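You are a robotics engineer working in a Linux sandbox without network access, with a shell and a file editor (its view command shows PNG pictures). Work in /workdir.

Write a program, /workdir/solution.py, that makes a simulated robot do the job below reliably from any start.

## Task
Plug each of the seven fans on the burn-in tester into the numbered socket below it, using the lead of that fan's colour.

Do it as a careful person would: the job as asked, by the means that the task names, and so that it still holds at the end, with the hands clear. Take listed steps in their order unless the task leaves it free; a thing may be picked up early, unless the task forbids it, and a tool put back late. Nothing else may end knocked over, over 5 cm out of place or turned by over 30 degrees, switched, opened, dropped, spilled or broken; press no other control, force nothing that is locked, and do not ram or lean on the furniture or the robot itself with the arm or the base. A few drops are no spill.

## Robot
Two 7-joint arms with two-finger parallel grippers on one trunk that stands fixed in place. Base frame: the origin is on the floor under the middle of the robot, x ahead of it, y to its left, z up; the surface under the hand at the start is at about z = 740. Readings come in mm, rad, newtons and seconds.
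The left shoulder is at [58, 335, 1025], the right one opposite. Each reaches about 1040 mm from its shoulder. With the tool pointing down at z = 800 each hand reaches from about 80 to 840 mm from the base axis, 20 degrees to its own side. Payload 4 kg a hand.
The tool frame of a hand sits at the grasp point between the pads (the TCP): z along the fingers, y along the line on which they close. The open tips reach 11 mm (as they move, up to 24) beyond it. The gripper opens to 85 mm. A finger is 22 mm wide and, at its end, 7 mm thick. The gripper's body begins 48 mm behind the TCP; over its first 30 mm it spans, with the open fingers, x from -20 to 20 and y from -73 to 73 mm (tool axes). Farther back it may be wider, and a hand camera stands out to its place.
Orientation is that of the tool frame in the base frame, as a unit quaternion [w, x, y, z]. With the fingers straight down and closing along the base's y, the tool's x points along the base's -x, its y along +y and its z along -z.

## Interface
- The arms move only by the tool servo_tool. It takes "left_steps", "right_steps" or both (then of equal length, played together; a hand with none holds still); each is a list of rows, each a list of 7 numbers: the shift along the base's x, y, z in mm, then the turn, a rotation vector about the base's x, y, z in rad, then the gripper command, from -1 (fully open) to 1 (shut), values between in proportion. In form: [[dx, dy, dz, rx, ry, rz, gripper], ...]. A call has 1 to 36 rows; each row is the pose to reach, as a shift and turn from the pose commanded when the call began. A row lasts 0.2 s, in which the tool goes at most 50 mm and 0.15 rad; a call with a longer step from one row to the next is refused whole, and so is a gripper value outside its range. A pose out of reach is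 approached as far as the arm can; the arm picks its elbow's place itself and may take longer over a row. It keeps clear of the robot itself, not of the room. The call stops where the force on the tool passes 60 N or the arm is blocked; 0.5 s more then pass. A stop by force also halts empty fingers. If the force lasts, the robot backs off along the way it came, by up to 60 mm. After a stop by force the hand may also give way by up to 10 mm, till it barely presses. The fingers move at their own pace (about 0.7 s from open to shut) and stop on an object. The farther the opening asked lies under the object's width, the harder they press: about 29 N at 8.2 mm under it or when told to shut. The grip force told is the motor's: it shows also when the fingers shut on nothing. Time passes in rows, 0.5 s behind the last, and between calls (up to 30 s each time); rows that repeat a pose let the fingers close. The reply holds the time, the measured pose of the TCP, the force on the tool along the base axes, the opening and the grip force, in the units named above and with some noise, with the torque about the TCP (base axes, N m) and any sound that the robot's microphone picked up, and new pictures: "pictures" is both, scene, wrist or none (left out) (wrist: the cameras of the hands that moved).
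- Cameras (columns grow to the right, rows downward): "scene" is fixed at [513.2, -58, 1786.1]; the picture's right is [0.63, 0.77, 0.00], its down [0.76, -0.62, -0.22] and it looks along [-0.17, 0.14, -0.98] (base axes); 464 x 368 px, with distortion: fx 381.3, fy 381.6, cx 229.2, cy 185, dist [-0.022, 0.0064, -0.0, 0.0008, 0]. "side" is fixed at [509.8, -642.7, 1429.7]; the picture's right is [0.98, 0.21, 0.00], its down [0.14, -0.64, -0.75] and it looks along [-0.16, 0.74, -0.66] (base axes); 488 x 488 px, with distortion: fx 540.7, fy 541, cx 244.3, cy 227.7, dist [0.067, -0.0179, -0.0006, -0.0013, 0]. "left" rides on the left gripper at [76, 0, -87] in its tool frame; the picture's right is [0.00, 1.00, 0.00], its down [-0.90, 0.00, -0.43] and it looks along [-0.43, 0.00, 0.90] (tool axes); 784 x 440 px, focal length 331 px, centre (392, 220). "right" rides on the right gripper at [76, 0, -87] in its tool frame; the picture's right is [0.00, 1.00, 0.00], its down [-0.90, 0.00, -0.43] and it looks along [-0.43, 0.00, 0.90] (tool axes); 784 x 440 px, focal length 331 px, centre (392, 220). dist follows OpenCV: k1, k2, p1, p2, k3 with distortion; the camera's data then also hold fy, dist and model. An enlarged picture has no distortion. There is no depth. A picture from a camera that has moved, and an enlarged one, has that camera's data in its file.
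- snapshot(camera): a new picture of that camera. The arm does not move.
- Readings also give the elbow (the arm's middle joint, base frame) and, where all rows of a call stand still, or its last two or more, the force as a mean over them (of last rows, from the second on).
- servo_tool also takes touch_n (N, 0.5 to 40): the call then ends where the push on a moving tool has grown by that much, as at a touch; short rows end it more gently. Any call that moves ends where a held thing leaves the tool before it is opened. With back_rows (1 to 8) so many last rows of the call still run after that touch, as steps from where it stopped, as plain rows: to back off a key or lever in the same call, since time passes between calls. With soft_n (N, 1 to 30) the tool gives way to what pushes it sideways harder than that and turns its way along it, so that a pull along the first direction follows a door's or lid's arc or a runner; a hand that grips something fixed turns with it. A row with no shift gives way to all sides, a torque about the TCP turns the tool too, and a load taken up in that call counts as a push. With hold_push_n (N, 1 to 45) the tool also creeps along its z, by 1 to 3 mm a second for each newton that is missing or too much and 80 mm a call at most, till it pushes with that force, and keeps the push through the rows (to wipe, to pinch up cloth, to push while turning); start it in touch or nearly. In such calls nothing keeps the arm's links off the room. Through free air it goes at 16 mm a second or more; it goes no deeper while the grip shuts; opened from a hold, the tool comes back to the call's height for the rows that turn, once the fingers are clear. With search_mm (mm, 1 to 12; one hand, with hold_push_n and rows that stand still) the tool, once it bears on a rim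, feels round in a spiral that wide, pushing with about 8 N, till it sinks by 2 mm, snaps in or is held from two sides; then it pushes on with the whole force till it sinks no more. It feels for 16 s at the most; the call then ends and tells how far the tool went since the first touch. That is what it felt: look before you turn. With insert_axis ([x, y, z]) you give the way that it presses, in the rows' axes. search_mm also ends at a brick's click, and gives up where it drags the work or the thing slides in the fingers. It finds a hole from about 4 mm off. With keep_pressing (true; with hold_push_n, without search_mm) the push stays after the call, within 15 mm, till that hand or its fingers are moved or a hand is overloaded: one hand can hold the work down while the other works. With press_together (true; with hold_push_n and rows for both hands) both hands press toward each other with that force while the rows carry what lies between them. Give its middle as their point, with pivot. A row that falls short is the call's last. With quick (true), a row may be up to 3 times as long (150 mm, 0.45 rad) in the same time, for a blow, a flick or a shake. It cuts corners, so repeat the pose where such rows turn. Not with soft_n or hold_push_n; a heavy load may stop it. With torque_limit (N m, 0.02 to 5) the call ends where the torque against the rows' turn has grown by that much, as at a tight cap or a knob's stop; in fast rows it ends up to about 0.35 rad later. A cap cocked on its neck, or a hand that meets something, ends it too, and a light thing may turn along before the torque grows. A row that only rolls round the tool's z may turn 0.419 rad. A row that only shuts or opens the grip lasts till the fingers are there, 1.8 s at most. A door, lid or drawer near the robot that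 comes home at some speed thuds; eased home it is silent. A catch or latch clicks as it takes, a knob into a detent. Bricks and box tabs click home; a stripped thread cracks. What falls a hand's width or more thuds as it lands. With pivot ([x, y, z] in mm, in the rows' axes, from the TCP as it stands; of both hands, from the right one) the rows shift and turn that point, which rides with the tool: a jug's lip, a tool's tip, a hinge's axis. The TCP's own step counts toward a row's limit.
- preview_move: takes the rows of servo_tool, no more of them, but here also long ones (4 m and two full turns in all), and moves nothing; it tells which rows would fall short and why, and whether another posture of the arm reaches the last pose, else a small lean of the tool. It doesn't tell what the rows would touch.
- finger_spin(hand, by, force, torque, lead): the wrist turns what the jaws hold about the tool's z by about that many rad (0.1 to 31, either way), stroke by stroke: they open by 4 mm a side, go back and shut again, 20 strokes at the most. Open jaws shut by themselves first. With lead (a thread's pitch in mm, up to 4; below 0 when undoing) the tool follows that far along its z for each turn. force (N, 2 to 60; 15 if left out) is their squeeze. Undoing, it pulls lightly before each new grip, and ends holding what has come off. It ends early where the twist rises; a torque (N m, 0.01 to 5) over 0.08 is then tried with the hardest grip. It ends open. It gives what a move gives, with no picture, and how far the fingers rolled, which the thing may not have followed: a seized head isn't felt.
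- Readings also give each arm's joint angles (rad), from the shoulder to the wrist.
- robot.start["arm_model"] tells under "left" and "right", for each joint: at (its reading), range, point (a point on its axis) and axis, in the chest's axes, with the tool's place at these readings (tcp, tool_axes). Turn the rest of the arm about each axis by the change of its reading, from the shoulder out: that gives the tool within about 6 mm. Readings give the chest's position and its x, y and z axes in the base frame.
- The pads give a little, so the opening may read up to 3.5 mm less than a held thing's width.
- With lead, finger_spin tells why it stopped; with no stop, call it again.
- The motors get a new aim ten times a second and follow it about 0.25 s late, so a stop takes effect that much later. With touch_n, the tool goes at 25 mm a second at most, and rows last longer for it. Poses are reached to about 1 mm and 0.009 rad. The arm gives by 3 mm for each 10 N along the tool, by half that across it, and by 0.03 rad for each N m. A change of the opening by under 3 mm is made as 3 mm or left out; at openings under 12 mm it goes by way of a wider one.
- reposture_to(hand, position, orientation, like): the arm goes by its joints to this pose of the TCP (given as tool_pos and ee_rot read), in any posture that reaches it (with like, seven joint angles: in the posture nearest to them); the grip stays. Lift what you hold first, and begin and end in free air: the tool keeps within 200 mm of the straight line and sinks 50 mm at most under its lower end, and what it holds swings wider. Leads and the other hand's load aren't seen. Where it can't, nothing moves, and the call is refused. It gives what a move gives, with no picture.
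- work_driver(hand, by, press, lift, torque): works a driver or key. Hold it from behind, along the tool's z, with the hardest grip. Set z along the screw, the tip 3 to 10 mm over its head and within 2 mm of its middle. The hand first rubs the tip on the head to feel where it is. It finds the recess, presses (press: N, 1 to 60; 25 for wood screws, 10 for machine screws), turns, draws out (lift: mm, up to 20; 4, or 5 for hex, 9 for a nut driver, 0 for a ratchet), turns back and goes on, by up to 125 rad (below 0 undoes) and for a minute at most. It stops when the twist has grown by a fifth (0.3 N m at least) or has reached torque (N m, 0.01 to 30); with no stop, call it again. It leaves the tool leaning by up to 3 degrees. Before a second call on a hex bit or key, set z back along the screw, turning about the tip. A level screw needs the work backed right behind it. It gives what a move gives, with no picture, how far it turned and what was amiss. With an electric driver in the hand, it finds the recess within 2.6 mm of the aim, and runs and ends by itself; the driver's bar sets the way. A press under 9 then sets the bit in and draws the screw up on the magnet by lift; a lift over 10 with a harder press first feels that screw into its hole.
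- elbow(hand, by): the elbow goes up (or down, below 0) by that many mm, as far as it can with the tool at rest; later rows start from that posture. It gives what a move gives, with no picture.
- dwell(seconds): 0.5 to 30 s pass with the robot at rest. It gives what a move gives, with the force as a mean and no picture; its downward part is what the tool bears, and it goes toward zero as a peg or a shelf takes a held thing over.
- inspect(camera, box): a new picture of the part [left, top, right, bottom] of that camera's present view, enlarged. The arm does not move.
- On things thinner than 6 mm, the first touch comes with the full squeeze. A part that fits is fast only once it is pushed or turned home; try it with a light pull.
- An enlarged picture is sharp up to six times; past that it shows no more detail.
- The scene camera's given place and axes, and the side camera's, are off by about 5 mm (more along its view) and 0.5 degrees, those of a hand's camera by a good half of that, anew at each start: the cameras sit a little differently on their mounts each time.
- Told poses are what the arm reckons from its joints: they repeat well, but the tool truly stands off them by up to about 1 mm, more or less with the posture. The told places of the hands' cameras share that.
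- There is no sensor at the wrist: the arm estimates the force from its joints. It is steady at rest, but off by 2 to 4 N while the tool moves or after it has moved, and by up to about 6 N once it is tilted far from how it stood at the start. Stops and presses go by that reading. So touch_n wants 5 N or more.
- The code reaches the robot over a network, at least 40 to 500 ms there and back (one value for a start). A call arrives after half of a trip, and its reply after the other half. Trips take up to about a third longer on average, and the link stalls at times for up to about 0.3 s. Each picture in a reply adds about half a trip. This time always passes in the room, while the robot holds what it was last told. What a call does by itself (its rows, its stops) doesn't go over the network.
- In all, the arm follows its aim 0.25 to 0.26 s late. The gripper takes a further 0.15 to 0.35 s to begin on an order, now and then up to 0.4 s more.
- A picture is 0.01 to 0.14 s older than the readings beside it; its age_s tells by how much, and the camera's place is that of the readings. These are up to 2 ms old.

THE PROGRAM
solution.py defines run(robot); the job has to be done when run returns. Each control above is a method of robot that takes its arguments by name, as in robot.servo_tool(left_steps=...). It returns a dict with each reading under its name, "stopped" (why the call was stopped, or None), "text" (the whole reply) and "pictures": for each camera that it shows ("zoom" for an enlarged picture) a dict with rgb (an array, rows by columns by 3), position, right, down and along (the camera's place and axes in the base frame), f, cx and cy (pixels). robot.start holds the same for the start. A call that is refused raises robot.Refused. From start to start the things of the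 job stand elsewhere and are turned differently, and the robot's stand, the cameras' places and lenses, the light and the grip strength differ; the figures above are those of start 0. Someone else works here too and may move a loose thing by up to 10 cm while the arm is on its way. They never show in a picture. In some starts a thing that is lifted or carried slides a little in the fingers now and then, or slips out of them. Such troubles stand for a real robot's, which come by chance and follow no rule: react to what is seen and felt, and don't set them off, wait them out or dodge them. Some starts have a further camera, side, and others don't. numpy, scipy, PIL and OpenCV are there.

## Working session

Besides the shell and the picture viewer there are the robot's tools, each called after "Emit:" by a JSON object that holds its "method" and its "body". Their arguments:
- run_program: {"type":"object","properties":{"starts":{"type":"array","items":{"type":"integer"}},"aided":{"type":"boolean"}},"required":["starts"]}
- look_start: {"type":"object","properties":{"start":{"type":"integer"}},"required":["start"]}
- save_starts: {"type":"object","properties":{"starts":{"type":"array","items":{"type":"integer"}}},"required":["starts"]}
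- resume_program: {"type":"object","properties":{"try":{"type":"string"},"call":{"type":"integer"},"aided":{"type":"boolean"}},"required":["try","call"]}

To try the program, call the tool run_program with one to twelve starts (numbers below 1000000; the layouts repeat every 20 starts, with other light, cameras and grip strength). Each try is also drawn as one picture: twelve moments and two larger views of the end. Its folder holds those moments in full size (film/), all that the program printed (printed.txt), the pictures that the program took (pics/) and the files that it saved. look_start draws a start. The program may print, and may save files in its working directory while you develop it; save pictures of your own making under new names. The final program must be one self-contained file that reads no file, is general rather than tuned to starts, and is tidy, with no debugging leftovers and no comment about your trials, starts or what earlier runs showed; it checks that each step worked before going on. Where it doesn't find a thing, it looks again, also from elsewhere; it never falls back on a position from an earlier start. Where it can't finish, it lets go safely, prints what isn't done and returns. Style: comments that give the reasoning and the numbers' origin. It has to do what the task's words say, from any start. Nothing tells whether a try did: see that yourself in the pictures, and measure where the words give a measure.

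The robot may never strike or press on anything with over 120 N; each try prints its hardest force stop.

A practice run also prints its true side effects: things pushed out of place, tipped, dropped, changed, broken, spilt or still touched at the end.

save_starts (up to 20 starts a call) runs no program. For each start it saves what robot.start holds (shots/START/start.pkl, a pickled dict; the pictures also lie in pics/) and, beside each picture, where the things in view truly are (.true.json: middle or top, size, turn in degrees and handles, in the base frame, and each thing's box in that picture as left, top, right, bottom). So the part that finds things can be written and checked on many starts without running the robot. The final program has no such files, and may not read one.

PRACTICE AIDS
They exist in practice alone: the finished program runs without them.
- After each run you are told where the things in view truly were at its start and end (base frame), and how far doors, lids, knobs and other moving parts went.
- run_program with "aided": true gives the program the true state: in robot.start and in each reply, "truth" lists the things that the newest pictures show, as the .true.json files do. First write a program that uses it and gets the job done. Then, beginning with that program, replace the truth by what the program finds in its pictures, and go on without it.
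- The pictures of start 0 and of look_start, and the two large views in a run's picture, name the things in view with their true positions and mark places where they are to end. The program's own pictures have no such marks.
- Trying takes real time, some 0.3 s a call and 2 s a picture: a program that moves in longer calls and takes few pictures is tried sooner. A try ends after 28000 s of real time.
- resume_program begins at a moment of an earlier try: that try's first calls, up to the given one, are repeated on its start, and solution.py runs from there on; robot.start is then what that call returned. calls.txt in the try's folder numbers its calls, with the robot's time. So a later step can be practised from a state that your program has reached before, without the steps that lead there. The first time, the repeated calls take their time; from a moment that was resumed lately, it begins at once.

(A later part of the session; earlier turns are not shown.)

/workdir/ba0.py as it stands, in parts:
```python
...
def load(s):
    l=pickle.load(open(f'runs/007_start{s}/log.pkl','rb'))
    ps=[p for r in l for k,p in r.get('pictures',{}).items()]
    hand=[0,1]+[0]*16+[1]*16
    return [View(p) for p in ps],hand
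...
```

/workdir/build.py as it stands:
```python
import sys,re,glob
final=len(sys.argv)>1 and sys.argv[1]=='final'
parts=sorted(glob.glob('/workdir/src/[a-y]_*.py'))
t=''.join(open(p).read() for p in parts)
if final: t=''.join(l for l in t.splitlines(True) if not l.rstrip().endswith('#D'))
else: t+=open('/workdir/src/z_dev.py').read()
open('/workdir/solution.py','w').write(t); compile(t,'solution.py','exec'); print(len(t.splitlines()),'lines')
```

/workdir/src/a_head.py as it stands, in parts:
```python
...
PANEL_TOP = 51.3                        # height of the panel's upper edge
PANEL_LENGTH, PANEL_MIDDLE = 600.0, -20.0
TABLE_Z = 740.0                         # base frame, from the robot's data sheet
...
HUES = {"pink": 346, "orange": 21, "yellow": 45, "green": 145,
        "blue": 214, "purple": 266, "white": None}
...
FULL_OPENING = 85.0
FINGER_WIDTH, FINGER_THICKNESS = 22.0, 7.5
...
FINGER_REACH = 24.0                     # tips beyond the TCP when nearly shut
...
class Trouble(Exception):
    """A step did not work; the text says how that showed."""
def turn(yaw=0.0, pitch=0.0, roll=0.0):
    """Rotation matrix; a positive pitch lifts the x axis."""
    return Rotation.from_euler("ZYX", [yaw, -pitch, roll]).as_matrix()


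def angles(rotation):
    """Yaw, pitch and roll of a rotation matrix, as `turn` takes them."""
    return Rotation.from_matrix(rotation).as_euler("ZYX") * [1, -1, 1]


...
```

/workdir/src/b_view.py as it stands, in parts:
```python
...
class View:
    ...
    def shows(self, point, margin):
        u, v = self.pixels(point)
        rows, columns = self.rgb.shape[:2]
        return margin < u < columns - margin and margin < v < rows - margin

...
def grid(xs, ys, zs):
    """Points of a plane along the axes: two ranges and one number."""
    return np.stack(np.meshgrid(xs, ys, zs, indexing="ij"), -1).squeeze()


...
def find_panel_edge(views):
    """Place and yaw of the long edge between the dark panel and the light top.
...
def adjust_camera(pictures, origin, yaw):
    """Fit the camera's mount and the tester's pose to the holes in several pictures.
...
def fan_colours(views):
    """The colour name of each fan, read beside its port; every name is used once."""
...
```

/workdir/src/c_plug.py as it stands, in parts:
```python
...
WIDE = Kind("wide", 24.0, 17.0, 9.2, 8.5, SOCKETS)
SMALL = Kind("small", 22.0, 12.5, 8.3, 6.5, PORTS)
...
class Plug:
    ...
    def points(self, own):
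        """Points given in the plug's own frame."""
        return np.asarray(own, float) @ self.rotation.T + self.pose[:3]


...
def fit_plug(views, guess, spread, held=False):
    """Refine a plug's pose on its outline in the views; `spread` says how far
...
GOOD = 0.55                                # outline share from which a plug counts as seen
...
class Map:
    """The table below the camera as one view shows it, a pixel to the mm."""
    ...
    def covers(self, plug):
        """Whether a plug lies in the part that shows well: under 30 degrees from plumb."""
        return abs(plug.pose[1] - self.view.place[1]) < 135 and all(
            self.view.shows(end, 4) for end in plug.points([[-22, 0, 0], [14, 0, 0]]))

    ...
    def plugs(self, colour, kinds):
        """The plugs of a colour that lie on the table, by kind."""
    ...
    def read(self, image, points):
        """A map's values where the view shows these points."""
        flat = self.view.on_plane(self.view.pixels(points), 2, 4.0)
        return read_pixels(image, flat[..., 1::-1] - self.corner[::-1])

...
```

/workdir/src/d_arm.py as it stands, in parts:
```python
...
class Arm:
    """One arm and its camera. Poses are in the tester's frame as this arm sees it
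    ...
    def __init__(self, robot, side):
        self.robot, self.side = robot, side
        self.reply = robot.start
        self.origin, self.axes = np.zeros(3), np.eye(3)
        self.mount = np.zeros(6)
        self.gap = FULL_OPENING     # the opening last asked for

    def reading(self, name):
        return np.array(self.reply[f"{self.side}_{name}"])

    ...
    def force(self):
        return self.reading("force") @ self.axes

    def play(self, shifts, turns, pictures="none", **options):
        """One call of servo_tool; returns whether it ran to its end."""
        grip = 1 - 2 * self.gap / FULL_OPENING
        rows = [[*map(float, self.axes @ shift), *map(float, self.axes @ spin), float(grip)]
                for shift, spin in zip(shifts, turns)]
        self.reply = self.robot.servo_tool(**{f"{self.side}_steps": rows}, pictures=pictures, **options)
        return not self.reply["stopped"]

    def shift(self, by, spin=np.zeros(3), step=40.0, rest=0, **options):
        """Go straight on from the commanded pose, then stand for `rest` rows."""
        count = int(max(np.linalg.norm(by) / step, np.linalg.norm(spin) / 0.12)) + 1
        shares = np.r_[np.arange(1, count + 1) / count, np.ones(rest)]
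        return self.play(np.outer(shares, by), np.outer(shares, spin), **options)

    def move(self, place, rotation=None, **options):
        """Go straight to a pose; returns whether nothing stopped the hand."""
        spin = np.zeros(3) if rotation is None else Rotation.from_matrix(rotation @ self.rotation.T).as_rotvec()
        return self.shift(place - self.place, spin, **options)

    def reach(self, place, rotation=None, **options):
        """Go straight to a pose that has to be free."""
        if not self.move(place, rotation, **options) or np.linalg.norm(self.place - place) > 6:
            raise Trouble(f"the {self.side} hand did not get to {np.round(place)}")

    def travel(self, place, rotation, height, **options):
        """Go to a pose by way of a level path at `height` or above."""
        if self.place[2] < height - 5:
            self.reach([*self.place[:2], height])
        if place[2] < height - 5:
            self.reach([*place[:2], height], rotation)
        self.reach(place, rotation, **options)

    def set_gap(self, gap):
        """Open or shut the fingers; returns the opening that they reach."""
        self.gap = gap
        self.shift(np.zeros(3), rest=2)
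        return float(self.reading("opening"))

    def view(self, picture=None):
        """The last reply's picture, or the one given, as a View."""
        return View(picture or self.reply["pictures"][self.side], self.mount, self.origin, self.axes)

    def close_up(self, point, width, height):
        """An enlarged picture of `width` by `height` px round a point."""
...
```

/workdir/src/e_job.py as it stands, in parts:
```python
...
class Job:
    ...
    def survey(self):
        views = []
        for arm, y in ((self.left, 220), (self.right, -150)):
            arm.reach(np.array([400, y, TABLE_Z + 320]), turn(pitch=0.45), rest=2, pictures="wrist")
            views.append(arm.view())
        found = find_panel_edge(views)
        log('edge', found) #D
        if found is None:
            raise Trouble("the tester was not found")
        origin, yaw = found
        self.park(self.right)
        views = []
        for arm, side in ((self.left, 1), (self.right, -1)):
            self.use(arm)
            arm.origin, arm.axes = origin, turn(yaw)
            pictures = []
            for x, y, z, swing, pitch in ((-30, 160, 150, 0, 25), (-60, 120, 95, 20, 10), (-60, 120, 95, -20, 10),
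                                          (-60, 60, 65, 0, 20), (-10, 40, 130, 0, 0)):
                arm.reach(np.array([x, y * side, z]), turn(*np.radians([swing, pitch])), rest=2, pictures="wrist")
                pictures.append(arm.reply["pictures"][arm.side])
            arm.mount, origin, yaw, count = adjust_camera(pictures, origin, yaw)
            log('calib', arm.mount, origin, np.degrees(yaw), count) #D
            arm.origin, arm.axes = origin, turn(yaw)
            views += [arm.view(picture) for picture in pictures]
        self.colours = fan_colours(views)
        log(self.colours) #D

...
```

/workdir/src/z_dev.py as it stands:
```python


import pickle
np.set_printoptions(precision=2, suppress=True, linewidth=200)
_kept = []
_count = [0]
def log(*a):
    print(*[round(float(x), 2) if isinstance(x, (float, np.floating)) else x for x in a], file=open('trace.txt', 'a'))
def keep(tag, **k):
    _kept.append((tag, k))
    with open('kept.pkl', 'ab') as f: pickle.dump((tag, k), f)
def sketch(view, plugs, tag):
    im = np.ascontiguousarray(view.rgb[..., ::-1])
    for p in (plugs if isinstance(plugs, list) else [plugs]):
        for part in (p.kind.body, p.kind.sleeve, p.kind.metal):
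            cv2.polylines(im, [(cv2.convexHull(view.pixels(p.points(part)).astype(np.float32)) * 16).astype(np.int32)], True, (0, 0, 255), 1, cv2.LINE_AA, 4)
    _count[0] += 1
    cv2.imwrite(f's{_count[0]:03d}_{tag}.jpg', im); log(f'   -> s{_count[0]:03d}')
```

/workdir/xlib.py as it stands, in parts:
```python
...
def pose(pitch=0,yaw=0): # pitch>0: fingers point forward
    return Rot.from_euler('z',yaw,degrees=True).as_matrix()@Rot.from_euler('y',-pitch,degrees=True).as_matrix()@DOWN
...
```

```bash
cd /workdir && ls runs/009_start0/film; cat mont.py; sed -n 60,200p runs/009_start0/trace.txt | grep -v '^push' | head -90
```

```text
00_0s.png
01_28s.png
02_52s.png
03_68s.png
04_91s.png
05_116s.png
06_146s.png
07_181s.png
08_226s.png
09_265s.png
10_329s.png
11_393s.png
import sys,cv2,numpy as np,glob
# usage: mont.py out cols scale files...
out,cols,sc=sys.argv[1],int(sys.argv[2]),float(sys.argv[3]); fs=sys.argv[4:]
ims=[]
for f in fs:
    im=cv2.imread(f); W,H=int(784*sc),int(440*sc)
    k=min(W/im.shape[1],H/im.shape[0]); im=cv2.resize(im,None,fx=k,fy=k,interpolation=cv2.INTER_AREA)[:H,:W]
    c=np.zeros((H,W,3),np.uint8); c[:im.shape[0],:im.shape[1]]=im
    cv2.putText(c,f.split('/')[-1][:-4],(3,14),0,.45,(0,255,255),1); ims.append(c)
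while len(ims)%cols: ims.append(np.zeros_like(ims[0]))
cv2.imwrite(out,np.vstack([np.hstack(ims[i:i+cols]) for i in range(0,len(ims),cols)]))
rest [11.5   0.09 -1.2 ] [-2.9  2.2 -2.7] true held [-1.6  -0.44  0.5 ]
===== yellow wide left 140.3
seen [(np.float64(1.0), array([-50.01,  77.81,   4.68,  -0.04,   0.  ,   0.  ]))]
hover 1.0 [-49.83  77.8    4.94  -0.04   0.03  -0.  ]
   -> s009
down True [-49.96  77.06  25.5 ] [-0.5  0.1  0.9]
shut 16.8 [-49.86  77.06  25.7 ] [-0.4  0.1  1.8]
held 0.83 [ 0.43 -0.5  -0.9   0.01  0.08 -0.  ] tip [-10.39  -0.9    0.91]
   -> s010
start [8.14 0.45 0.  ]
rest [11.   0.3 -0.9] [-3.3  1.3 -3.4] true held [-1.64 -0.74  0.9 ]
===== blue wide left 162.9
seen [(np.float64(0.9868421052631579), array([-46.53, 165.07,   4.78,   0.21,   0.  ,   0.03]))]
hover 1.0 [-46.76 165.15   5.08   0.21   0.03   0.02]
   -> s011
down True [-46.62 165.96  26.2 ] [ 0.3  0.7 -0.8]
shut 16.8 [-46.82 165.96  25.9 ] [ 0.   0.7 -0.9]
held 0.8 [-0.19 -0.78  0.2  -0.01  0.03  0.  ] tip [-9.98 -1.03  1.63]
   -> s012
start [ 7.68  1.75 -0.4 ]
rest [11.5  -0.81 -0.6 ] [-1.5  0.1 -1.2] true held [-1.68 -0.94  1.  ]
===== pink wide left 186.2
seen [(np.float64(1.0), array([-52.11, 296.22,   4.69,   0.12,  -0.  ,  -0.  ]))]
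seen [(np.float64(0.9868421052631579), array([-52.21, 295.83,   4.7 ,   0.12,  -0.01,  -0.  ]))]
hover 1.0 [-52.16 295.95   4.96   0.12   0.02  -0.  ]
   -> s013
down True [-53.56 295.16  25.9 ] [-0.9 -0.7 -0.4]
shut 16.8 [-52.86 296.06  26.  ] [-0.3 -0.5 -1. ]
held 0.75 [-1.15 -0.95  2.1  -0.02 -0.04 -0.01] tip [-11.66  -1.75   1.78]
   -> s014
start [ 7.31  2.25 -0.1 ]
rest [11.8  -1.11 -0.4 ] [-2.8 -0.7 -0.6] true held [-1.61 -1.14  0.5 ]
===== pink small left 211.5
seen [(np.float64(0.6986301369863014), array([-23.42, 250.55,   4.21,   0.66,   0.  ,   0.01]))]
seen [(np.float64(0.7333333333333333), array([-23.23, 250.66,   4.14,   0.65,  -0.  ,  -0.  ]))]
hover 0.7 [-23.42 250.76   4.26   0.66   0.01  -0.  ]
   -> s015
===== blue small left 222.3
seen [(np.float64(0.972972972972973), array([-28.2 , 125.61,   4.27,  -0.08,   0.01,  -0.02]))]
hover 1.0 [-28.18 125.35   4.47  -0.07   0.03  -0.02]
   -> s016
down True [-28.74 124.95  25.4 ] [-0.  -0.2  0.1]
shut 12.4 [-28.74 125.05  25.4 ] [-0.  -0.1  0.1]
held 0.86 [-0.31 -0.51 -1.03  0.01  0.05 -0.  ] tip [-11.36  -0.14  -0.3 ]
   -> s017
start [ 8.26 -0.08 -0.05]
rest [ 9.9  0.9 -0.5] [-3.6  1.8  0.2] true held [-2.66 -0.82  0.55]
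===== yellow small left 246.9
seen [(np.float64(0.9866666666666667), array([-38.86,  33.22,   4.2 ,  -0.29,  -0.  ,  -0.01]))]
hover 1.0 [-38.74  32.96   4.37  -0.29   0.02  -0.01]
   -> s018
down True [-39.28  33.65  25.4 ] [0.6 0.1 0.6]
shut 12.4 [-39.38  33.65  25.6 ] [0.5 0.1 0.7]
held 0.77 [-1.26 -1.02  1.2  -0.02 -0.03 -0.  ] tip [-10.84  -1.19   1.68]
   -> s019
start [ 8.02  1.42 -0.05]
rest [ 9.9 -0.6 -0.6] [-1.4 -1.  -3.4] true held [-2.42 -0.82  0.65]
===== green small left 271.1
seen [(np.float64(0.9866666666666667), array([-40.78, -50.55,   4.04,  -0.37,  -0.01,   0.02]))]
hover 1.0 [-40.44 -50.72   4.26  -0.37   0.01   0.02]
   -> s020
down True [-41.32 -49.95  25.3 ] [-0.6 -0.4 -0.9]
shut 12.8 [-41.32 -49.85  25.2 ] [-0.7 -0.5 -0.9]
held 0.86 [-2.5  -0.19  3.28  0.02 -0.07  0.03] tip [-12.83   0.42   1.96]
   -> s021
start [ 7.89  0.32 -0.05]
rest [ 6.4  0.4 -0.9] [-2.   0.4 -2.1] true held [ 1.21 -0.72  0.95]
===== purple small right 115.7
seen [(np.float64(0.9733333333333334), array([ -55.42, -139.82,    4.27,   -0.61,    0.  ,   -0.02]))]
hover 1.0 [ -55.11 -139.73    4.45   -0.6     0.02   -0.01]
   -> s022
down True [ -56.1  -139.19   27.46] [ 0.6 -0.8  4.9]
shut 12.8 [ -57.7  -141.78   27.26] [-2.11 -3.69  5.7 ]
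held 0.8 [-2.79  0.19  5.97 -0.02 -0.11 -0.02] tip [-12.63  -0.21   3.76]
   -> s023
start [ 7.37 -0.28 -0.65]
rest [ 9.9   0.37 -0.5 ] [-0.7  0.  -4.6] true held [-1.77 -0.09  1.15]
===== white small right 333.6
seen [(np.float64(0.9466666666666667), array([ -44.12, -215.03,    4.29,   -0.47,    0.01,   -0.02]))]
hover 1.0 [ -44.15 -214.79    4.54   -0.47    0.03   -0.02]
   -> s024
down True [ -45.46 -214.42   24.96] [ 0.6  0.2 -1.6]
shut 12.4 [ -45.56 -214.52   25.06] [ 0.1 -0.  -1.3]
held 0.5 [-1.64  1.16  1.26  0.08  0.24 -0.  ] tip [-11.34   2.52   5.67]
   -> s025
start [ 7.68 -2.98  0.05]
rest [ 3.    0.29 -0.7 ] [-2.8   0.11 -1.2 ] true held [4.82 2.69 0.65]
===== orange small right 364.9
seen [(np.float64(0.9452054794520548), array([ -40.51, -303.4 ,    4.28,   -0.41,    0.01,   -0.03]))]
hover 1.0 [ -40.08 -303.71    4.5    -0.4     0.03   -0.02]
```

View /workdir/runs/009_start0/film.png

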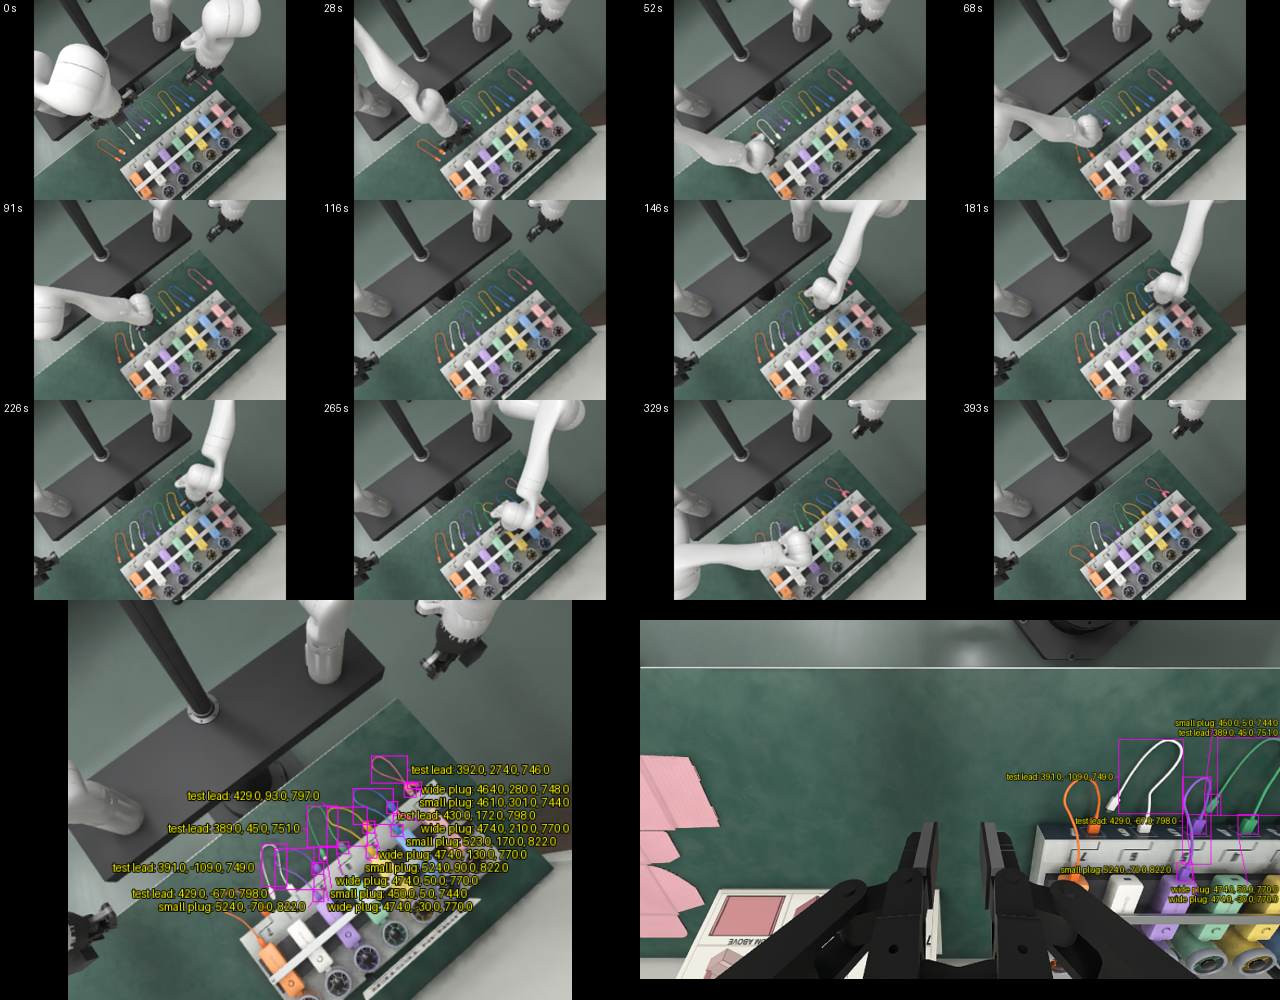

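```bash
cd /workdir && cp src/e_job.py old_e_job.py && cat > src/e_room.py <<'EOF'
# ---------------------------------------------------- room for the fingers

CLEAR = 150.0       # TCP height at which the fingers pass over the fans (97 high) and the cords
ROOMY = 1.5         # least room asked round the fingers; poses are reached to about 1 mm
MAX_YAW = 1.4       # turned farther, the hand's camera would swing over the fans

PANEL = grid(0.0, np.arange(-1, 1, 0.005) * PANEL_LENGTH / 2 + PANEL_MIDDLE,
             np.linspace(10, PANEL_TOP, 5)).reshape(-1, 3)


@dataclass
class Grip:
    place: np.ndarray
    rotation: np.ndarray
    gap: float
    firm: bool      # whether the plug can be pushed home with it

    def room(self, points):
        """The least distance from points to the fingers and the space between them.

        The fingers' outline is measured in pictures. It widens upward, so a grip
        that has room also has it on the way down.
        """
        x, y, z = ((points - self.place) @ self.rotation).T
        height = z + FINGER_REACH
        half_x = np.interp(height, [22, 37, 45], [FINGER_WIDTH / 2, 14, 20])
        half_y = self.gap / 2 + np.interp(height, [22, 37, 51], [FINGER_THICKNESS, 14, 32])
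        return np.max([abs(x) - half_x, abs(y) - half_y, -height], axis=0).min()


def grips(plug):
    """Ways to take a lying plug by its sides, the best first."""
    kind = plug.kind
    backward = abs(np.angle(np.exp(1j * plug.pose[3]))) > np.pi / 2
    # A seated plug is flush with the face round its hole, so the fingers stay 3 mm behind its front.
    least = FINGER_WIDTH / 2 + 3 - kind.front
    ways = [(back, play, 0.0, 0.0) for back in (least, least + 3, least + 6) for play in (9, 5)]
    # The fingers square a plug that lies askew between them.
    ways += [(back, 11, skew, 0.0) for back in (least, least + 5) for skew in (-0.25, 0.25)]
    ways += [(back, 5, 0.0, lean) for lean in (0.0, 0.3) for back in (kind.front, kind.front + 5)]
    for back, play, skew, lean in ways:
        rotation = turn(plug.pose[3] + skew + np.pi * backward, lean, plug.pose[5] * (-1 if backward else 1))
        # The lowest corner of the fingertips stays 1.5 mm over the table.
        corner = [FINGER_WIDTH / 2, (kind.width + play) / 2 + FINGER_THICKNESS]
        tips = np.r_[plug.points([-back, 0, 0])[:2], 1.5 + abs(rotation[2, :2]) @ corner]
        yield Grip(tips + FINGER_REACH * rotation[:, 2], rotation, kind.width + play,
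                   firm=back < kind.front and not backward)


def best_grip(plug, obstacles):
    """The first grip that has room, else the one with most."""
    return max(grips(plug), key=lambda grip: min(grip.room(obstacles), ROOMY))


def solid(plug):
    """Points along the upper edges of a plug's body, tip and sleeve."""
    kind = plug.kind
    along = np.arange(-kind.front - 8, kind.front + kind.tip, 2.0)
    half = np.where(along < -kind.front, 2.8, kind.width / 2)
    return plug.points(np.vstack([np.c_[along, half * side, np.minimum(half, kind.height / 2)] for side in (-1, 0, 1)]))


class End:
    """One end of a lead, and what is known of it."""

    def __init__(self, number, colour, kind):
        self.number, self.colour, self.kind = number, colour, kind
        self.hole = kind.holes[number]
        self.home = Plug(colour, kind, np.r_[self.hole - [kind.front, 0, 0], 0, 0, 0])
        self.seated = False
        self.lying = None           # the plug on the table, as last seen
        self.near = self.hole[1]    # the y at which to look for it first
        self.failures = 0

    def __str__(self):
        return f"the {self.kind.name} plug of the {self.colour} lead"

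    @property
    def shadow(self):
        """Points that a seated wide plug and its cord keep the fingers from."""
        cord = grid(np.arange(-130, -30, 2.0), self.hole[1], 10.0)
        return np.vstack([solid(self.home), cord])


EOF
git mv src/e_job.py src/f_job.py 2>/dev/null || mv src/e_job.py src/f_job.py
cat > src/f_job.py <<'EOF'
# ----------------------------------------------------------------- the job

TRIES = 6           # failures after which a plug is given up


class Job:
    def __init__(self, robot):
        self.left, self.right = Arm(robot, "left"), Arm(robot, "right")
        self.busy = None    # the arm that is over the tester
        self.ends = []

    # ---- arms

    def park(self, arm):
        """Take a hand up and aside, where the other one has room."""
        place = (np.array([330, 400 * arm.sign, TABLE_Z + 300]) - arm.origin) @ arm.axes
        if arm.place[2] < place[2] - 100:
            arm.move(np.r_[arm.place[:2], place[2] - 100])
        arm.move(place, arm.axes.T)

    def use(self, arm):
        if self.busy not in (None, arm):
            self.park(self.busy)
        self.busy = arm
        return arm

    def arm_at(self, y):
        """The arm that works at this y; the other one makes way."""
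        base_y = (self.left.origin + self.left.axes @ [0, y, 0])[1]
        return self.use(self.left if base_y > 40 else self.right)

    # ---- looking

    def survey(self):
        """Find the tester, calibrate both cameras on its holes and read the fans' colours."""
        for arm in (self.left, self.right):
            arm.unwind(np.array([320, 330 * arm.sign, TABLE_Z + 360]))
        for x, height in ((400, 320), (480, 380), (340, 380)):
            views = []
            for arm, y in ((self.left, 220), (self.right, -150)):
                arm.move(np.array([x, y, TABLE_Z + height]), turn(pitch=0.45), rest=2, pictures="wrist")
                views.append(arm.view())
            if found := find_panel_edge(views):
                break
        else:
            raise Trouble("the tester was not found")
        log('edge', found) #D
        origin, yaw = found
        self.park(self.right)
        views = []
        for arm in (self.left, self.right):
            self.use(arm)
            pictures = []
            for aside in (0, -40, 40):
                arm.origin, arm.axes = origin, turn(yaw)
                # Near and far, turned and tilted: that tells the mount's errors from the tester's.
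                for x, y, z, swing, pitch in ((-30, 160, 150, 0, 25), (-60, 120, 95, 20, 10), (-60, 120, 95, -20, 10),
                                              (-60, 60, 65, 0, 20), (-10, 40, 130, 0, 0)):
                    arm.move(np.array([x, (y + aside) * arm.sign, z]), turn(*np.radians([swing, pitch])),
                             rest=2, pictures="wrist")
                    pictures.append(arm.reply["pictures"][arm.side])
                mount, fitted_origin, fitted_yaw, count = adjust_camera(pictures, origin, yaw)
                log('calib', mount, fitted_origin, np.degrees(fitted_yaw), count) #D
                if count >= 18:     # five pictures show about 30 holes
                    break
            else:
                raise Trouble(f"the {arm.side} camera did not show the sockets")
            origin, yaw = fitted_origin, fitted_yaw
            arm.mount, arm.origin, arm.axes = mount, origin, turn(yaw)
            views += [arm.view(picture) for picture in pictures]
        colours = fan_colours(views)
        log(colours) #D
        self.ends = [End(number, colour, kind) for kind in (WIDE, SMALL) for number, colour in enumerate(colours)]

    def look(self, y, x=-55.0):
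        """Look down at the table and note the loose plugs in view."""
        arm = self.arm_at(y)
        arm.travel(np.array([x, y, 180.0]), turn(pitch=-0.15), CLEAR, rest=1, pictures="wrist")
        table = Map(arm.view(), [end.home for end in self.ends if end.seated])
        for colour in HUES:
            loose = [end for end in self.ends if end.colour == colour and not end.seated]
            found = table.plugs(colour, [end.kind for end in loose]) if loose else {}
            for end in loose:
                if end.kind in found:
                    end.lying = found[end.kind]
                    end.near = end.lying.pose[1]
                elif end.lying and table.covers(end.lying):
                    end.lying = None
        log('look', arm.side, x, y, ' '.join(f'{e.colour[:2]}{e.kind.name[0].upper()}({e.lying.pose[0]:.0f},{e.lying.pose[1]-e.hole[1]:.0f},{np.degrees(e.lying.pose[3]):.0f},q{e.lying.quality:.2f})' for e in self.ends if e.lying and not e.seated and table.covers(e.lying))) #D
        keep('over', picture=table.view.picture, mount=arm.mount, origin=arm.origin, axes=arm.axes, seated=[(e.number, e.kind.name) for e in self.ends if e.seated]); sketch(table.view, [e.lying for e in self.ends if e.lying and not e.seated], 'look') #D

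    def find(self, end):
        """Look for a plug where it was last, then from other places."""
        for x, aside in ((-55, -40), (-30, 50), (-100, 0), (-55, -170), (-55, 170)):
            if not end.lying:
                self.look(end.near + aside, x)
        if not end.lying:
            raise Trouble("it was not seen on the table")

    # ---- planning

    def loose(self, kind=None):
        """The ends that are still to be plugged in, from left to right."""
        return [end for end in self.ends if not end.seated and end.failures < TRIES and kind in (None, end.kind)]

    def partner(self, end):
        return next(other for other in self.ends if other.number == end.number and other is not end)

    def obstacles(self, end):
        """Points of all hard things that the fingers could meet when they take this plug."""
        others = [other.home if other.seated else other.lying for other in self.ends if other is not end]
        return np.vstack([PANEL] + [solid(plug) for plug in others if plug])

    def in_the_way(self, wide):
        """The loose plugs that could not be taken any more once this wide one is seated."""
        found = []
        for end in self.loose():
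            if end is wide or not end.lying:
                continue
            if end.number == wide.number:
                # Its cord draws it about 10 mm to the right. Left of the socket it would cross that cord.
                shaded = end.lying.pose[1] > wide.hole[1] - 24
            else:
                shaded = all(grip.room(wide.shadow) < ROOMY for grip in grips(end.lying) if grip.firm)
            if shaded:
                found.append(end)
        return found

    def free_spot(self, end):
        """A place for a plug in front of its hole, with its room for the fingers."""
        partner = self.partner(end)
        obstacles = self.obstacles(end)
        best_x = np.clip(partner.lying.pose[0], -110, -60) if partner.lying and not partner.seated else -55
        spots = []
        for x, y in sorted(grid(np.arange(-115, -45, 5), np.arange(-6, 7, 3), 0)[..., :2].reshape(-1, 2),
                           key=lambda spot: abs(spot[0] - best_x) + 3 * abs(spot[1])):
            plug = Plug(end.colour, end.kind, np.array([x, end.hole[1] + y, end.kind.height / 2, 0, 0, 0]))
            spots.append((plug, min(next(grips(plug)).room(obstacles), 2 * ROOMY)))
        return max(spots, key=lambda spot: spot[1])

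    def can_make_way(self, end):
        """Whether a small plug can be laid before its port without crossing its own cord."""
        wide = self.partner(end)
        crossed = not wide.seated and wide.lying and wide.lying.pose[1] < end.hole[1] + 20
        return end.kind is SMALL and not crossed and self.free_spot(end)[1] >= ROOMY

    def next_step(self):
        """The end to take next, and whether it is only to be moved out of the way.

        The wide plugs come first: the gripper needs the room over the sockets, which the
        cords of seated small plugs would fill. A seated wide plug in turn bars the fingers
        from the table under it, so what lies there goes before it.
        """
        def hindrance(wide):
            stuck = sum(not self.can_make_way(end) for end in self.in_the_way(wide))
            # Leads that lie where this one's loop will come are better taken first.
            lane = sum(-65 < end.lying.pose[1] - wide.hole[1] < 30 for end in self.loose()
                       if end.lying and end.number != wide.number and not self.ends[end.number].seated)
            return wide.failures // 2, stuck, lane

        if not self.loose(WIDE):
            return min(self.loose(), key=lambda end: end.failures // 2), False
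        wide = min(self.loose(WIDE), key=hindrance)
        for end in self.in_the_way(wide):
            if self.can_make_way(end) and end.moves < 3:
                return end, True
        return wide, False

    # ---- handling

    def pick(self, arm, end):
        """Take a plug from the table. Returns its grip."""
        obstacles = self.obstacles(end)
        grip = best_grip(end.lying, obstacles)
        log('grip', end.lying.pose, grip.place - end.lying.pose[:3], angles(grip.rotation), grip.gap, grip.firm, grip.room(obstacles)) #D
        arm.gap = grip.gap
        arm.travel(np.r_[grip.place[:2], 115], grip.rotation, 115)
        arm.reach(grip.place + [0, 0, 40], grip.rotation, rest=1, touch_n=8)
        view = arm.close_up(end.lying.pose[:3], 160, 130)
        plug = fit_plug([view], end.lying, [3, 3, 0.6, 0.2, 0.08, 0.15])
        log('hover', plug.quality, plug.pose, truth(arm, end)); sketch(view, plug, 'hover'); keep('hover', picture=view.picture, mount=arm.mount, origin=arm.origin, axes=arm.axes, guess=end.lying.pose, kind=end.kind.name, colour=end.colour) #D
        if plug.quality < GOOD:
            raise Trouble("it was not where it had been seen")
        grip = best_grip(plug, obstacles)
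        arm.gap = grip.gap
        arm.reach(grip.place + [0, 0, 14], grip.rotation, touch_n=8)
        if not arm.move(grip.place, grip.rotation, touch_n=7, step=3):
            log('touched', arm.place - grip.place, arm.force) #D
            # A cord on the table is 3.6 mm thick; the pads still reach the plug from on top of it.
            if arm.place[2] > grip.place[2] + 3.5:
                raise Trouble("the fingers met something on their way down")
            arm.shift(np.array([0, 0, 1.0]))
        opening = arm.set_gap(0)
        log('shut', opening, arm.place - grip.place, arm.force) #D
        if abs(opening - end.kind.width) > 1.5:
            raise Trouble(f"the fingers shut to {opening:.1f} mm")
        # The fingers have drawn the plug into their middle and squared it.
        plug.pose[3] += np.arctan(np.tan(angles(arm.rotation)[0] - plug.pose[3]))
        plug.pose[:3] -= arm.rotation[:, 1] * ((plug.pose[:3] - arm.place) @ arm.rotation[:, 1])
        plug.pose[2] = end.kind.height / 2
        arm.hold(plug)
        return grip

    def carry_over(self, arm, pose, height):
        """Take the held plug to a pose by way of a level path at `height`, away from the panel."""
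        x, y = arm.held.pose[:2]
        arm.carry(np.r_[x, y, max(height, arm.held.pose[2]), arm.held.pose[3:]] if x < -45 else
                  np.r_[-45, y, max(height, arm.held.pose[2]), arm.held.pose[3:]])
        arm.carry(np.r_[pose[:2], height, pose[3:]])
        if pose[2] != height:
            arm.carry(pose)

    def lay_down(self, arm, end):
        """Lay the held plug before its hole, pointing at it as far as the wrist turns."""
        spot, _ = self.free_spot(end)
        hand_yaw = angles(arm.rotation)[0]
        wanted = np.clip(hand_yaw - arm.held.pose[3], -MAX_YAW, MAX_YAW)
        spot.pose[3] = arm.held.pose[3] + wanted - hand_yaw
        spot.pose[4:] = arm.held.pose[4:]
        log('lay', spot.pose) #D
        self.carry_over(arm, spot.pose + [0, 0, 10, 0, 0, 0], 45)
        arm.move(arm.place - [0, 0, 9.5], touch_n=6, step=3)
        arm.release(end.kind.width + 9)

    def plug_in(self, arm, end):
        kind = end.kind
        # The plug is measured over the dark table, where every colour shows.
        self.carry_over(arm, np.r_[-45, end.hole[1:], 0, 0, 0], max(end.hole[2], 45))
        guess = arm.held
        view = arm.close_up(guess.pose[:3], 130, 130)
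        plug = fit_plug([view], guess, [0.7, 2, 3, 0.04, 0.06, 0.06], held=True)
        log('held', plug.quality, plug.pose - guess.pose, guess.pose - np.r_[end.hole, 0, 0, 0], truth(arm, end)); sketch(view, plug, 'held') #D
        keep('held', picture=view.picture, mount=arm.mount, origin=arm.origin, axes=arm.axes, guess=guess.pose, kind=kind.name, colour=guess.colour, number=end.number, place=arm.place, rotation=arm.rotation) #D
        if plug.quality > GOOD:
            arm.hold(plug)
        before = end.home.pose - [kind.tip + 3, 0, 0, 0, 0, 0]
        arm.carry(before - [3, 0, 0, 0, 0, 0])
        arm.carry(before)
        start = arm.place
        log('start', arm.held.pose - before) #D
        sent = 0
        for by in (9, 3, 3, 3, 3, 3, 3, 3):
            arm.shift(np.array([by, 0, 0]), step=2)
            sent += by
            log('   push', sent, arm.place - start, arm.force, arm.reply.get('heard')) #D
            if arm.reply.get("heard") or arm.force[0] < -32:
                break
        snapped = arm.reply.get("heard") == "snap"
        arm.shift(np.array([arm.place[0] - start[0] - sent, 0, 0]), step=3)
        log('rest', snapped, arm.held.pose - end.home.pose, arm.force) #D
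        keep('seated', snap=snapped, place=arm.place, rotation=arm.rotation) #D
        if not snapped:
            arm.move(start)
            raise Trouble("it did not snap in")
        arm.release(kind.width + 9)
        end.seated = True

    def let_go(self, arm, end):
        """After a failure: lay down what the hand still holds, and open it."""
        if arm.holds():
            try:
                self.lay_down(arm, end)
            except Trouble as trouble:
                log('let go:', trouble) #D
                arm.move(np.r_[arm.place[:2], FINGER_REACH + 2], touch_n=7)
        if arm.gap == 0:
            arm.release(end.kind.width + 9)

    def step(self):
        """Do one thing toward the job: find a plug, move one aside or plug one in."""
        unseen = [end for end in self.loose() if not end.lying]
        end, only_move = (unseen[0], False) if unseen else self.next_step()
        try:
            if unseen:
                return self.find(end)
            arm = self.arm_at(end.hole[1])
            log('=====', end, 'MOVE' if only_move else '', arm.side, arm.reply['time']) #D
            grip = self.pick(arm, end)
            if only_move or not grip.firm:
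                end.moves += 1
                end.failures += end.moves > 3
                self.lay_down(arm, end)
            else:
                self.plug_in(arm, end)
        except Trouble as trouble:
            print(f"Trouble with {end}: {trouble}.")
            log('TROUBLE', end, trouble, self.busy.reply['stopped']) #D
            end.failures += 1
            self.let_go(self.busy, end)
        # Both plugs of the lead may have moved.
        end.lying = self.partner(end).lying = None

    def run(self):
        self.survey()
        while self.loose():
            self.step()
        self.park(self.busy)
        log('END', [str(e) for e in self.ends if not e.seated], self.busy.reply['time']) #D


def run(robot):
    Job(robot).run()


EOF
python - <<'EOF'
import re
p='/workdir/src/e_room.py'; t=open(p).read()
t=t.replace("        self.failures = 0\n","        self.failures = 0\n        self.moves = 0              # how often it was only laid down elsewhere\n")
open(p,'w').write(t)
p='/workdir/src/d_arm.py'; t=open(p).read()
t=t.replace("""        self.robot, self.side = robot, side
""","""        self.robot, self.side = robot, side
        self.sign = 1 if side == "left" else -1
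""")
t=t.replace("""        self.gap = FULL_OPENING     # the opening last asked for
""","""        self.gap = FULL_OPENING     # the opening last asked for
        self.load = None            # the held plug, with its place and rotation in the hand
""")
t=t.replace('''    def view(self, picture=None):''','''    def unwind(self, place):
        """Go to a place in the base frame, in the posture that leaves the last joint
        in the middle of its range; in the other one the wrist cannot turn both ways."""
        self.move(place, turn())
        try:
            self.reply = self.robot.reposture_to(hand=self.side, position=place.tolist(), orientation=[0, 0, 1, 0],
                                                 like=[-0.5, 0.45, -0.9, 1.6, -2.7, -1.3, -0.5])
        except self.robot.Refused:
            print(f"The {self.side} arm keeps its posture.")

    def hold(self, plug):
        """Note where the held plug is now."""
        self.load = plug, (plug.pose[:3] - self.place) @ self.rotation, self.rotation.T @ plug.rotation

    @property
    def held(self):
        """The held plug, if it has not slid in the fingers."""
        plug, offset, rotation = self.load
        return Plug(plug.colour, plug.kind, np.r_[self.place + self.rotation @ offset, angles(self.rotation @ rotation)])

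    def holds(self):
        return self.load is not None and self.reading("opening") > self.load[0].kind.width / 2

    def carry(self, pose):
        """Take the held plug straight to a pose, feeling for anything that holds it back."""
        _, offset, rotation = self.load
        hand = turn(*pose[3:]) @ rotation.T
        free = self.move(pose[:3] - hand @ offset, hand, touch_n=10)
        if not self.holds():
            raise Trouble("it slipped out of the fingers")
        if not free or np.linalg.norm(self.held.pose[:3] - pose[:3]) > 6:
            raise Trouble("something held it back")

    def release(self, gap):
        self.load = None
        self.set_gap(gap)

    def view(self, picture=None):''')
open(p,'w').write(t)
p='/workdir/src/z_dev.py'; t=open(p).read()
t+='''def truth(arm, end):
    return ''
'''
open(p,'w').write(t)
EOF
python build.py; python -c "
import json,glob
j=json.load(open(glob.glob('/workdir/shots/0/pics/*side.true.json')[0])); print(json.dumps(j)[:1500])"
```

```text
1001 lines
{"time_s": 0.0, "things": [{"name": "test lead", "centre": [360.0, 316.0, 742.0], "corners": [[316.0, 324.0, 742.0], [319.0, 296.0, 742.0], [420.0, 304.0, 744.0], [413.0, 343.0, 744.0]], "top_z": 745.0, "box": [243, 164, 293, 177]}, {"name": "wide plug", "centre": [433.0, 346.0, 744.0], "size": [17.0, 9.0, 40.0], "yaw": -83.0, "tilt": 90, "foot_top_z": [740.0, 749.0], "box": [292, 163, 311, 170]}, {"name": "small plug", "centre": [437.0, 306.0, 744.0], "size": [12.0, 8.0, 36.0], "yaw": -83.0, "tilt": 90, "foot_top_z": [740.0, 748.0], "box": [293, 174, 310, 180]}, {"name": "test lead", "centre": [369.0, 179.0, 742.0], "corners": [[322.0, 180.0, 742.0], [330.0, 156.0, 742.0], [429.0, 172.0, 744.0], [419.0, 211.0, 744.0]], "top_z": 745.0, "box": [234, 202, 289,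 218]}, {"name": "wide plug", "centre": [439.0, 215.0, 744.0], "size": [17.0, 9.0, 40.0], "yaw": -78.0, "tilt": 90, "foot_top_z": [740.0, 749.0], "box": [286, 199, 307, 206]}, {"name": "small plug", "centre": [447.0, 176.0, 744.0], "size": [12.0, 8.0, 36.0], "yaw": -78.0, "tilt": 90, "foot_top_z": [740.0, 748.0], "box": [288, 212, 307, 218]}, {"name": "test lead", "centre": [358.0, 111.0, 742.0], "corners": [[314.0, 96.0, 742.0], [416.0, 89.0, 744.0], [416.0, 129.0, 744.0], [315.0, 128.0, 742.0]], "top_z": 745.0, "box": [220, 221, 278, 244]}, {"name": "wide plug", "centre": [436.0, 128.0, 744.0], "size": [17.0, 9.0, 40.0], "yaw": -92.0, "tilt": 90, "foot_top_z": [740.0, 749.0], "box": [278, 225, 300, 235]}, {"name": "small
```

```bash
cd /workdir && sed -i 's/, truth(arm, end))/)/' src/f_job.py && sed -i '/^def truth/,$d' src/z_dev.py && python build.py && wc -l src/*.py
```

```text
999 lines
   71 src/a_head.py
  197 src/b_view.py
  203 src/c_plug.py
  121 src/d_arm.py
   85 src/e_room.py
  304 src/f_job.py
   18 src/z_dev.py
  999 total
```

Emit:
{"method": "run_program", "body": {"starts": [0]}}

```text
start 0: the program ran to its end; ended at 470 s after 288 calls; force stops 0; side effects: none; picture: runs/015_start0/film.png
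truly, at the start (base frame, mm): test lead middle [360.0, 316.0, 742.0]; wide plug middle [433.0, 346.0, 744.0], turned -83.0 degrees; small plug middle [437.0, 306.0, 744.0], turned -83.0 degrees; test lead middle [369.0, 179.0, 742.0]; wide plug middle [439.0, 215.0, 744.0], turned -78.0 degrees; small plug middle [447.0, 176.0, 744.0], turned -78.0 degrees; test lead middle [358.0, 111.0, 742.0]; wide plug middle [436.0, 128.0, 744.0], turned -92.0 degrees; small plug middle [434.0, 88.0, 744.0], turned -92.0 degrees; test lead middle [342.0, 20.0, 742.0]; wide plug middle [416.0, 48.0, 744.0], turned -84.0 degrees; small plug middle [420.0, 9.0, 744.0], turned -84.0 degrees; test lead middle [316.0, -73.0, 742.0]; wide plug middle [386.0, -36.0, 744.0], turned -77.0 degrees; small plug middle [395.0, -75.0, 744.0], turned -77.0 degrees; test lead middle [340.0, -140.0, 742.0]
truly, at the end (base frame, mm): test lead middle [360.0, 316.0, 742.0]; wide plug middle [433.0, 346.0, 744.0], turned -83.0 degrees; small plug middle [437.0, 306.0, 744.0], turned -83.0 degrees; test lead middle [369.0, 179.0, 742.0]; wide plug middle [439.0, 215.0, 744.0], turned -78.0 degrees; small plug middle [447.0, 176.0, 744.0], turned -78.0 degrees; test lead middle [358.0, 111.0, 742.0]; wide plug middle [436.0, 128.0, 744.0], turned -92.0 degrees; small plug middle [434.0, 88.0, 744.0], turned -92.0 degrees; test lead middle [435.0, -20.0, 804.0]; wide plug middle [433.0, 41.0, 750.0], turned -25.0 degrees; small plug middle [524.0, 10.0, 822.0], turned -90.0 degrees; test lead middle [430.0, -67.0, 797.0]; wide plug middle [474.0, -30.0, 770.0], turned -90.0 degrees; small plug middle [524.0, -70.0, 822.0], turned -90.0 degrees; test lead middle [429.0, -140.0, 799.0]
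ot get to [-55.  40. 180.].
Trouble with the wide plug of the yellow lead: the left hand did not get to [-55.  40. 180.].
Trouble with the small plug of the pink lead: the left hand did not get to [-55. 160. 180.].
Trouble with the small plug of the pink lead: the left hand did not get to [-55. 160. 180.].
Trouble with the small plug of the pink lead: the left hand did not get to [-55. 160. 180.].
Trouble with the small plug of the pink lead: the left hand did not get to [-55. 160. 180.].
Trouble with the small plug of the pink lead: the left hand did not get to [-55. 160. 180.].
Trouble with the small plug of the pink lead: the left hand did not get to [-55. 160. 180.].
Trouble with the small plug of the blue lead: the left hand did not get to [-55.  80. 180.].
Trouble with the small plug of the blue lead: the left hand did not get to [-55.  80. 180.].
Trouble with the small plug of the blue lead: the left hand did not get to [-55.  80. 180.].
Trouble with the small plug of the blue lead: the left hand did not get to [-55.  80. 180.].
Trouble with the small plug of the blue lead: the left hand did not get to [-55.  80. 180.].
Trouble with the small plug of the blue lead: the left hand did not get to [-55.  80. 180.].
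Trouble with the wide plug of the green lead: the left hand did not get to [-72.  -2. 115.].
Trouble with the wide plug of the green lead: the left hand did not get to [-73.  -2. 115.].
Trouble with the wide plug of the green lead: the left hand did not get to [-72.  -2. 115.].
Trouble with the wide plug of the green lead: the left hand did not get to [-73.  -2. 115.].
Trouble with the wide plug of the green lead: the left hand did not get to [-73.  -2. 115.].
Trouble with the wide plug of the green lead: the left hand did not get to [-73.  -2. 115.].
Trouble with the small plug of the yellow lead: the left hand did not get to [-54.  39. 115.].
Trouble with the small plug of the yellow lead: the left hand did not get to [-55.  -1. 180.].
Trouble with the small plug of the yellow lead: the left hand did not get to [-55.  -1. 180.].
Trouble with the small plug of the yellow lead: the left hand did not get to [-55.  -1. 180.].
Trouble with the small plug of the yellow lead: the left hand did not get to [-55.  -1. 180.].
Trouble with the small plug of the yellow lead: the left hand did not get to [-55.  -1. 180.].
Trouble with the small plug of the white lead: it did not snap in.
Trouble with the small plug of the white lead: it did not snap in.
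```

```bash
cd /workdir && head -12 runs/015_start0/trace.txt | cut -c1-220; head -40 runs/015_start0/calls.txt | cut -c1-200; grep -n "did not get" runs/015_start0/trace.txt | head -3
```

```text
edge (array([484.46,  52.57, 740.  ]), np.float64(-0.008726646259971648))
calib [ 0.43  2.74  4.05 -0.01 -0.   -0.  ] [486.26  47.76 741.07] -0.2 25
calib [ 0.19  1.25 -7.76  0.   -0.    0.  ] [483.58  50.63 740.82] 0.1 27
['pink', 'blue', 'yellow', 'green', 'purple', 'white', 'orange']
TROUBLE the wide plug of the pink lead the left hand did not get to [-55. 200. 180.] None
TROUBLE the wide plug of the pink lead the left hand did not get to [-55. 200. 180.] None
TROUBLE the wide plug of the pink lead the left hand did not get to [-55. 200. 180.] None
TROUBLE the wide plug of the pink lead the left hand did not get to [-55. 200. 180.] None
TROUBLE the wide plug of the pink lead the left hand did not get to [-55. 200. 180.] None
TROUBLE the wide plug of the pink lead the left hand did not get to [-55. 200. 180.] None
TROUBLE the wide plug of the blue lead the left hand did not get to [-55. 120. 180.] None
TROUBLE the wide plug of the blue lead the left hand did not get to [-55. 120. 180.] None
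1 3.4 s servo_tool
2 18.4 s reposture_to
3 20.7 s servo_tool
4 22.8 s servo_tool
5 25.1 s servo_tool
6 28.7 s servo_tool
7 31.4 s servo_tool
8 33.3 s servo_tool
9 35.2 s servo_tool
10 37.0 s servo_tool
11 38.5 s servo_tool
12 40.9 s servo_tool
13 42.2 s servo_tool
14 45.1 s servo_tool
15 47.0 s servo_tool
16 49.4 s servo_tool
17 51.3 s servo_tool
18 53.1 s servo_tool
19 56.0 s servo_tool
20 61.5 s servo_tool
21 62.6 s servo_tool
22 63.5 s servo_tool
23 64.4 s servo_tool
24 65.4 s servo_tool
25 66.3 s servo_tool
26 67.2 s servo_tool
27 68.2 s servo_tool
28 69.1 s servo_tool
29 70.0 s servo_tool
30 70.9 s servo_tool
31 71.9 s servo_tool
32 72.8 s servo_tool
33 73.7 s servo_tool
34 74.7 s servo_tool
35 75.6 s servo_tool
36 76.5 s servo_tool
37 77.5 s servo_tool
38 78.4 s servo_tool
39 79.3 s servo_tool
40 81.0 s servo_tool
5:TROUBLE the wide plug of the pink lead the left hand did not get to [-55. 200. 180.] None
6:TROUBLE the wide plug of the pink lead the left hand did not get to [-55. 200. 180.] None
7:TROUBLE the wide plug of the pink lead the left hand did not get to [-55. 200. 180.] None
```

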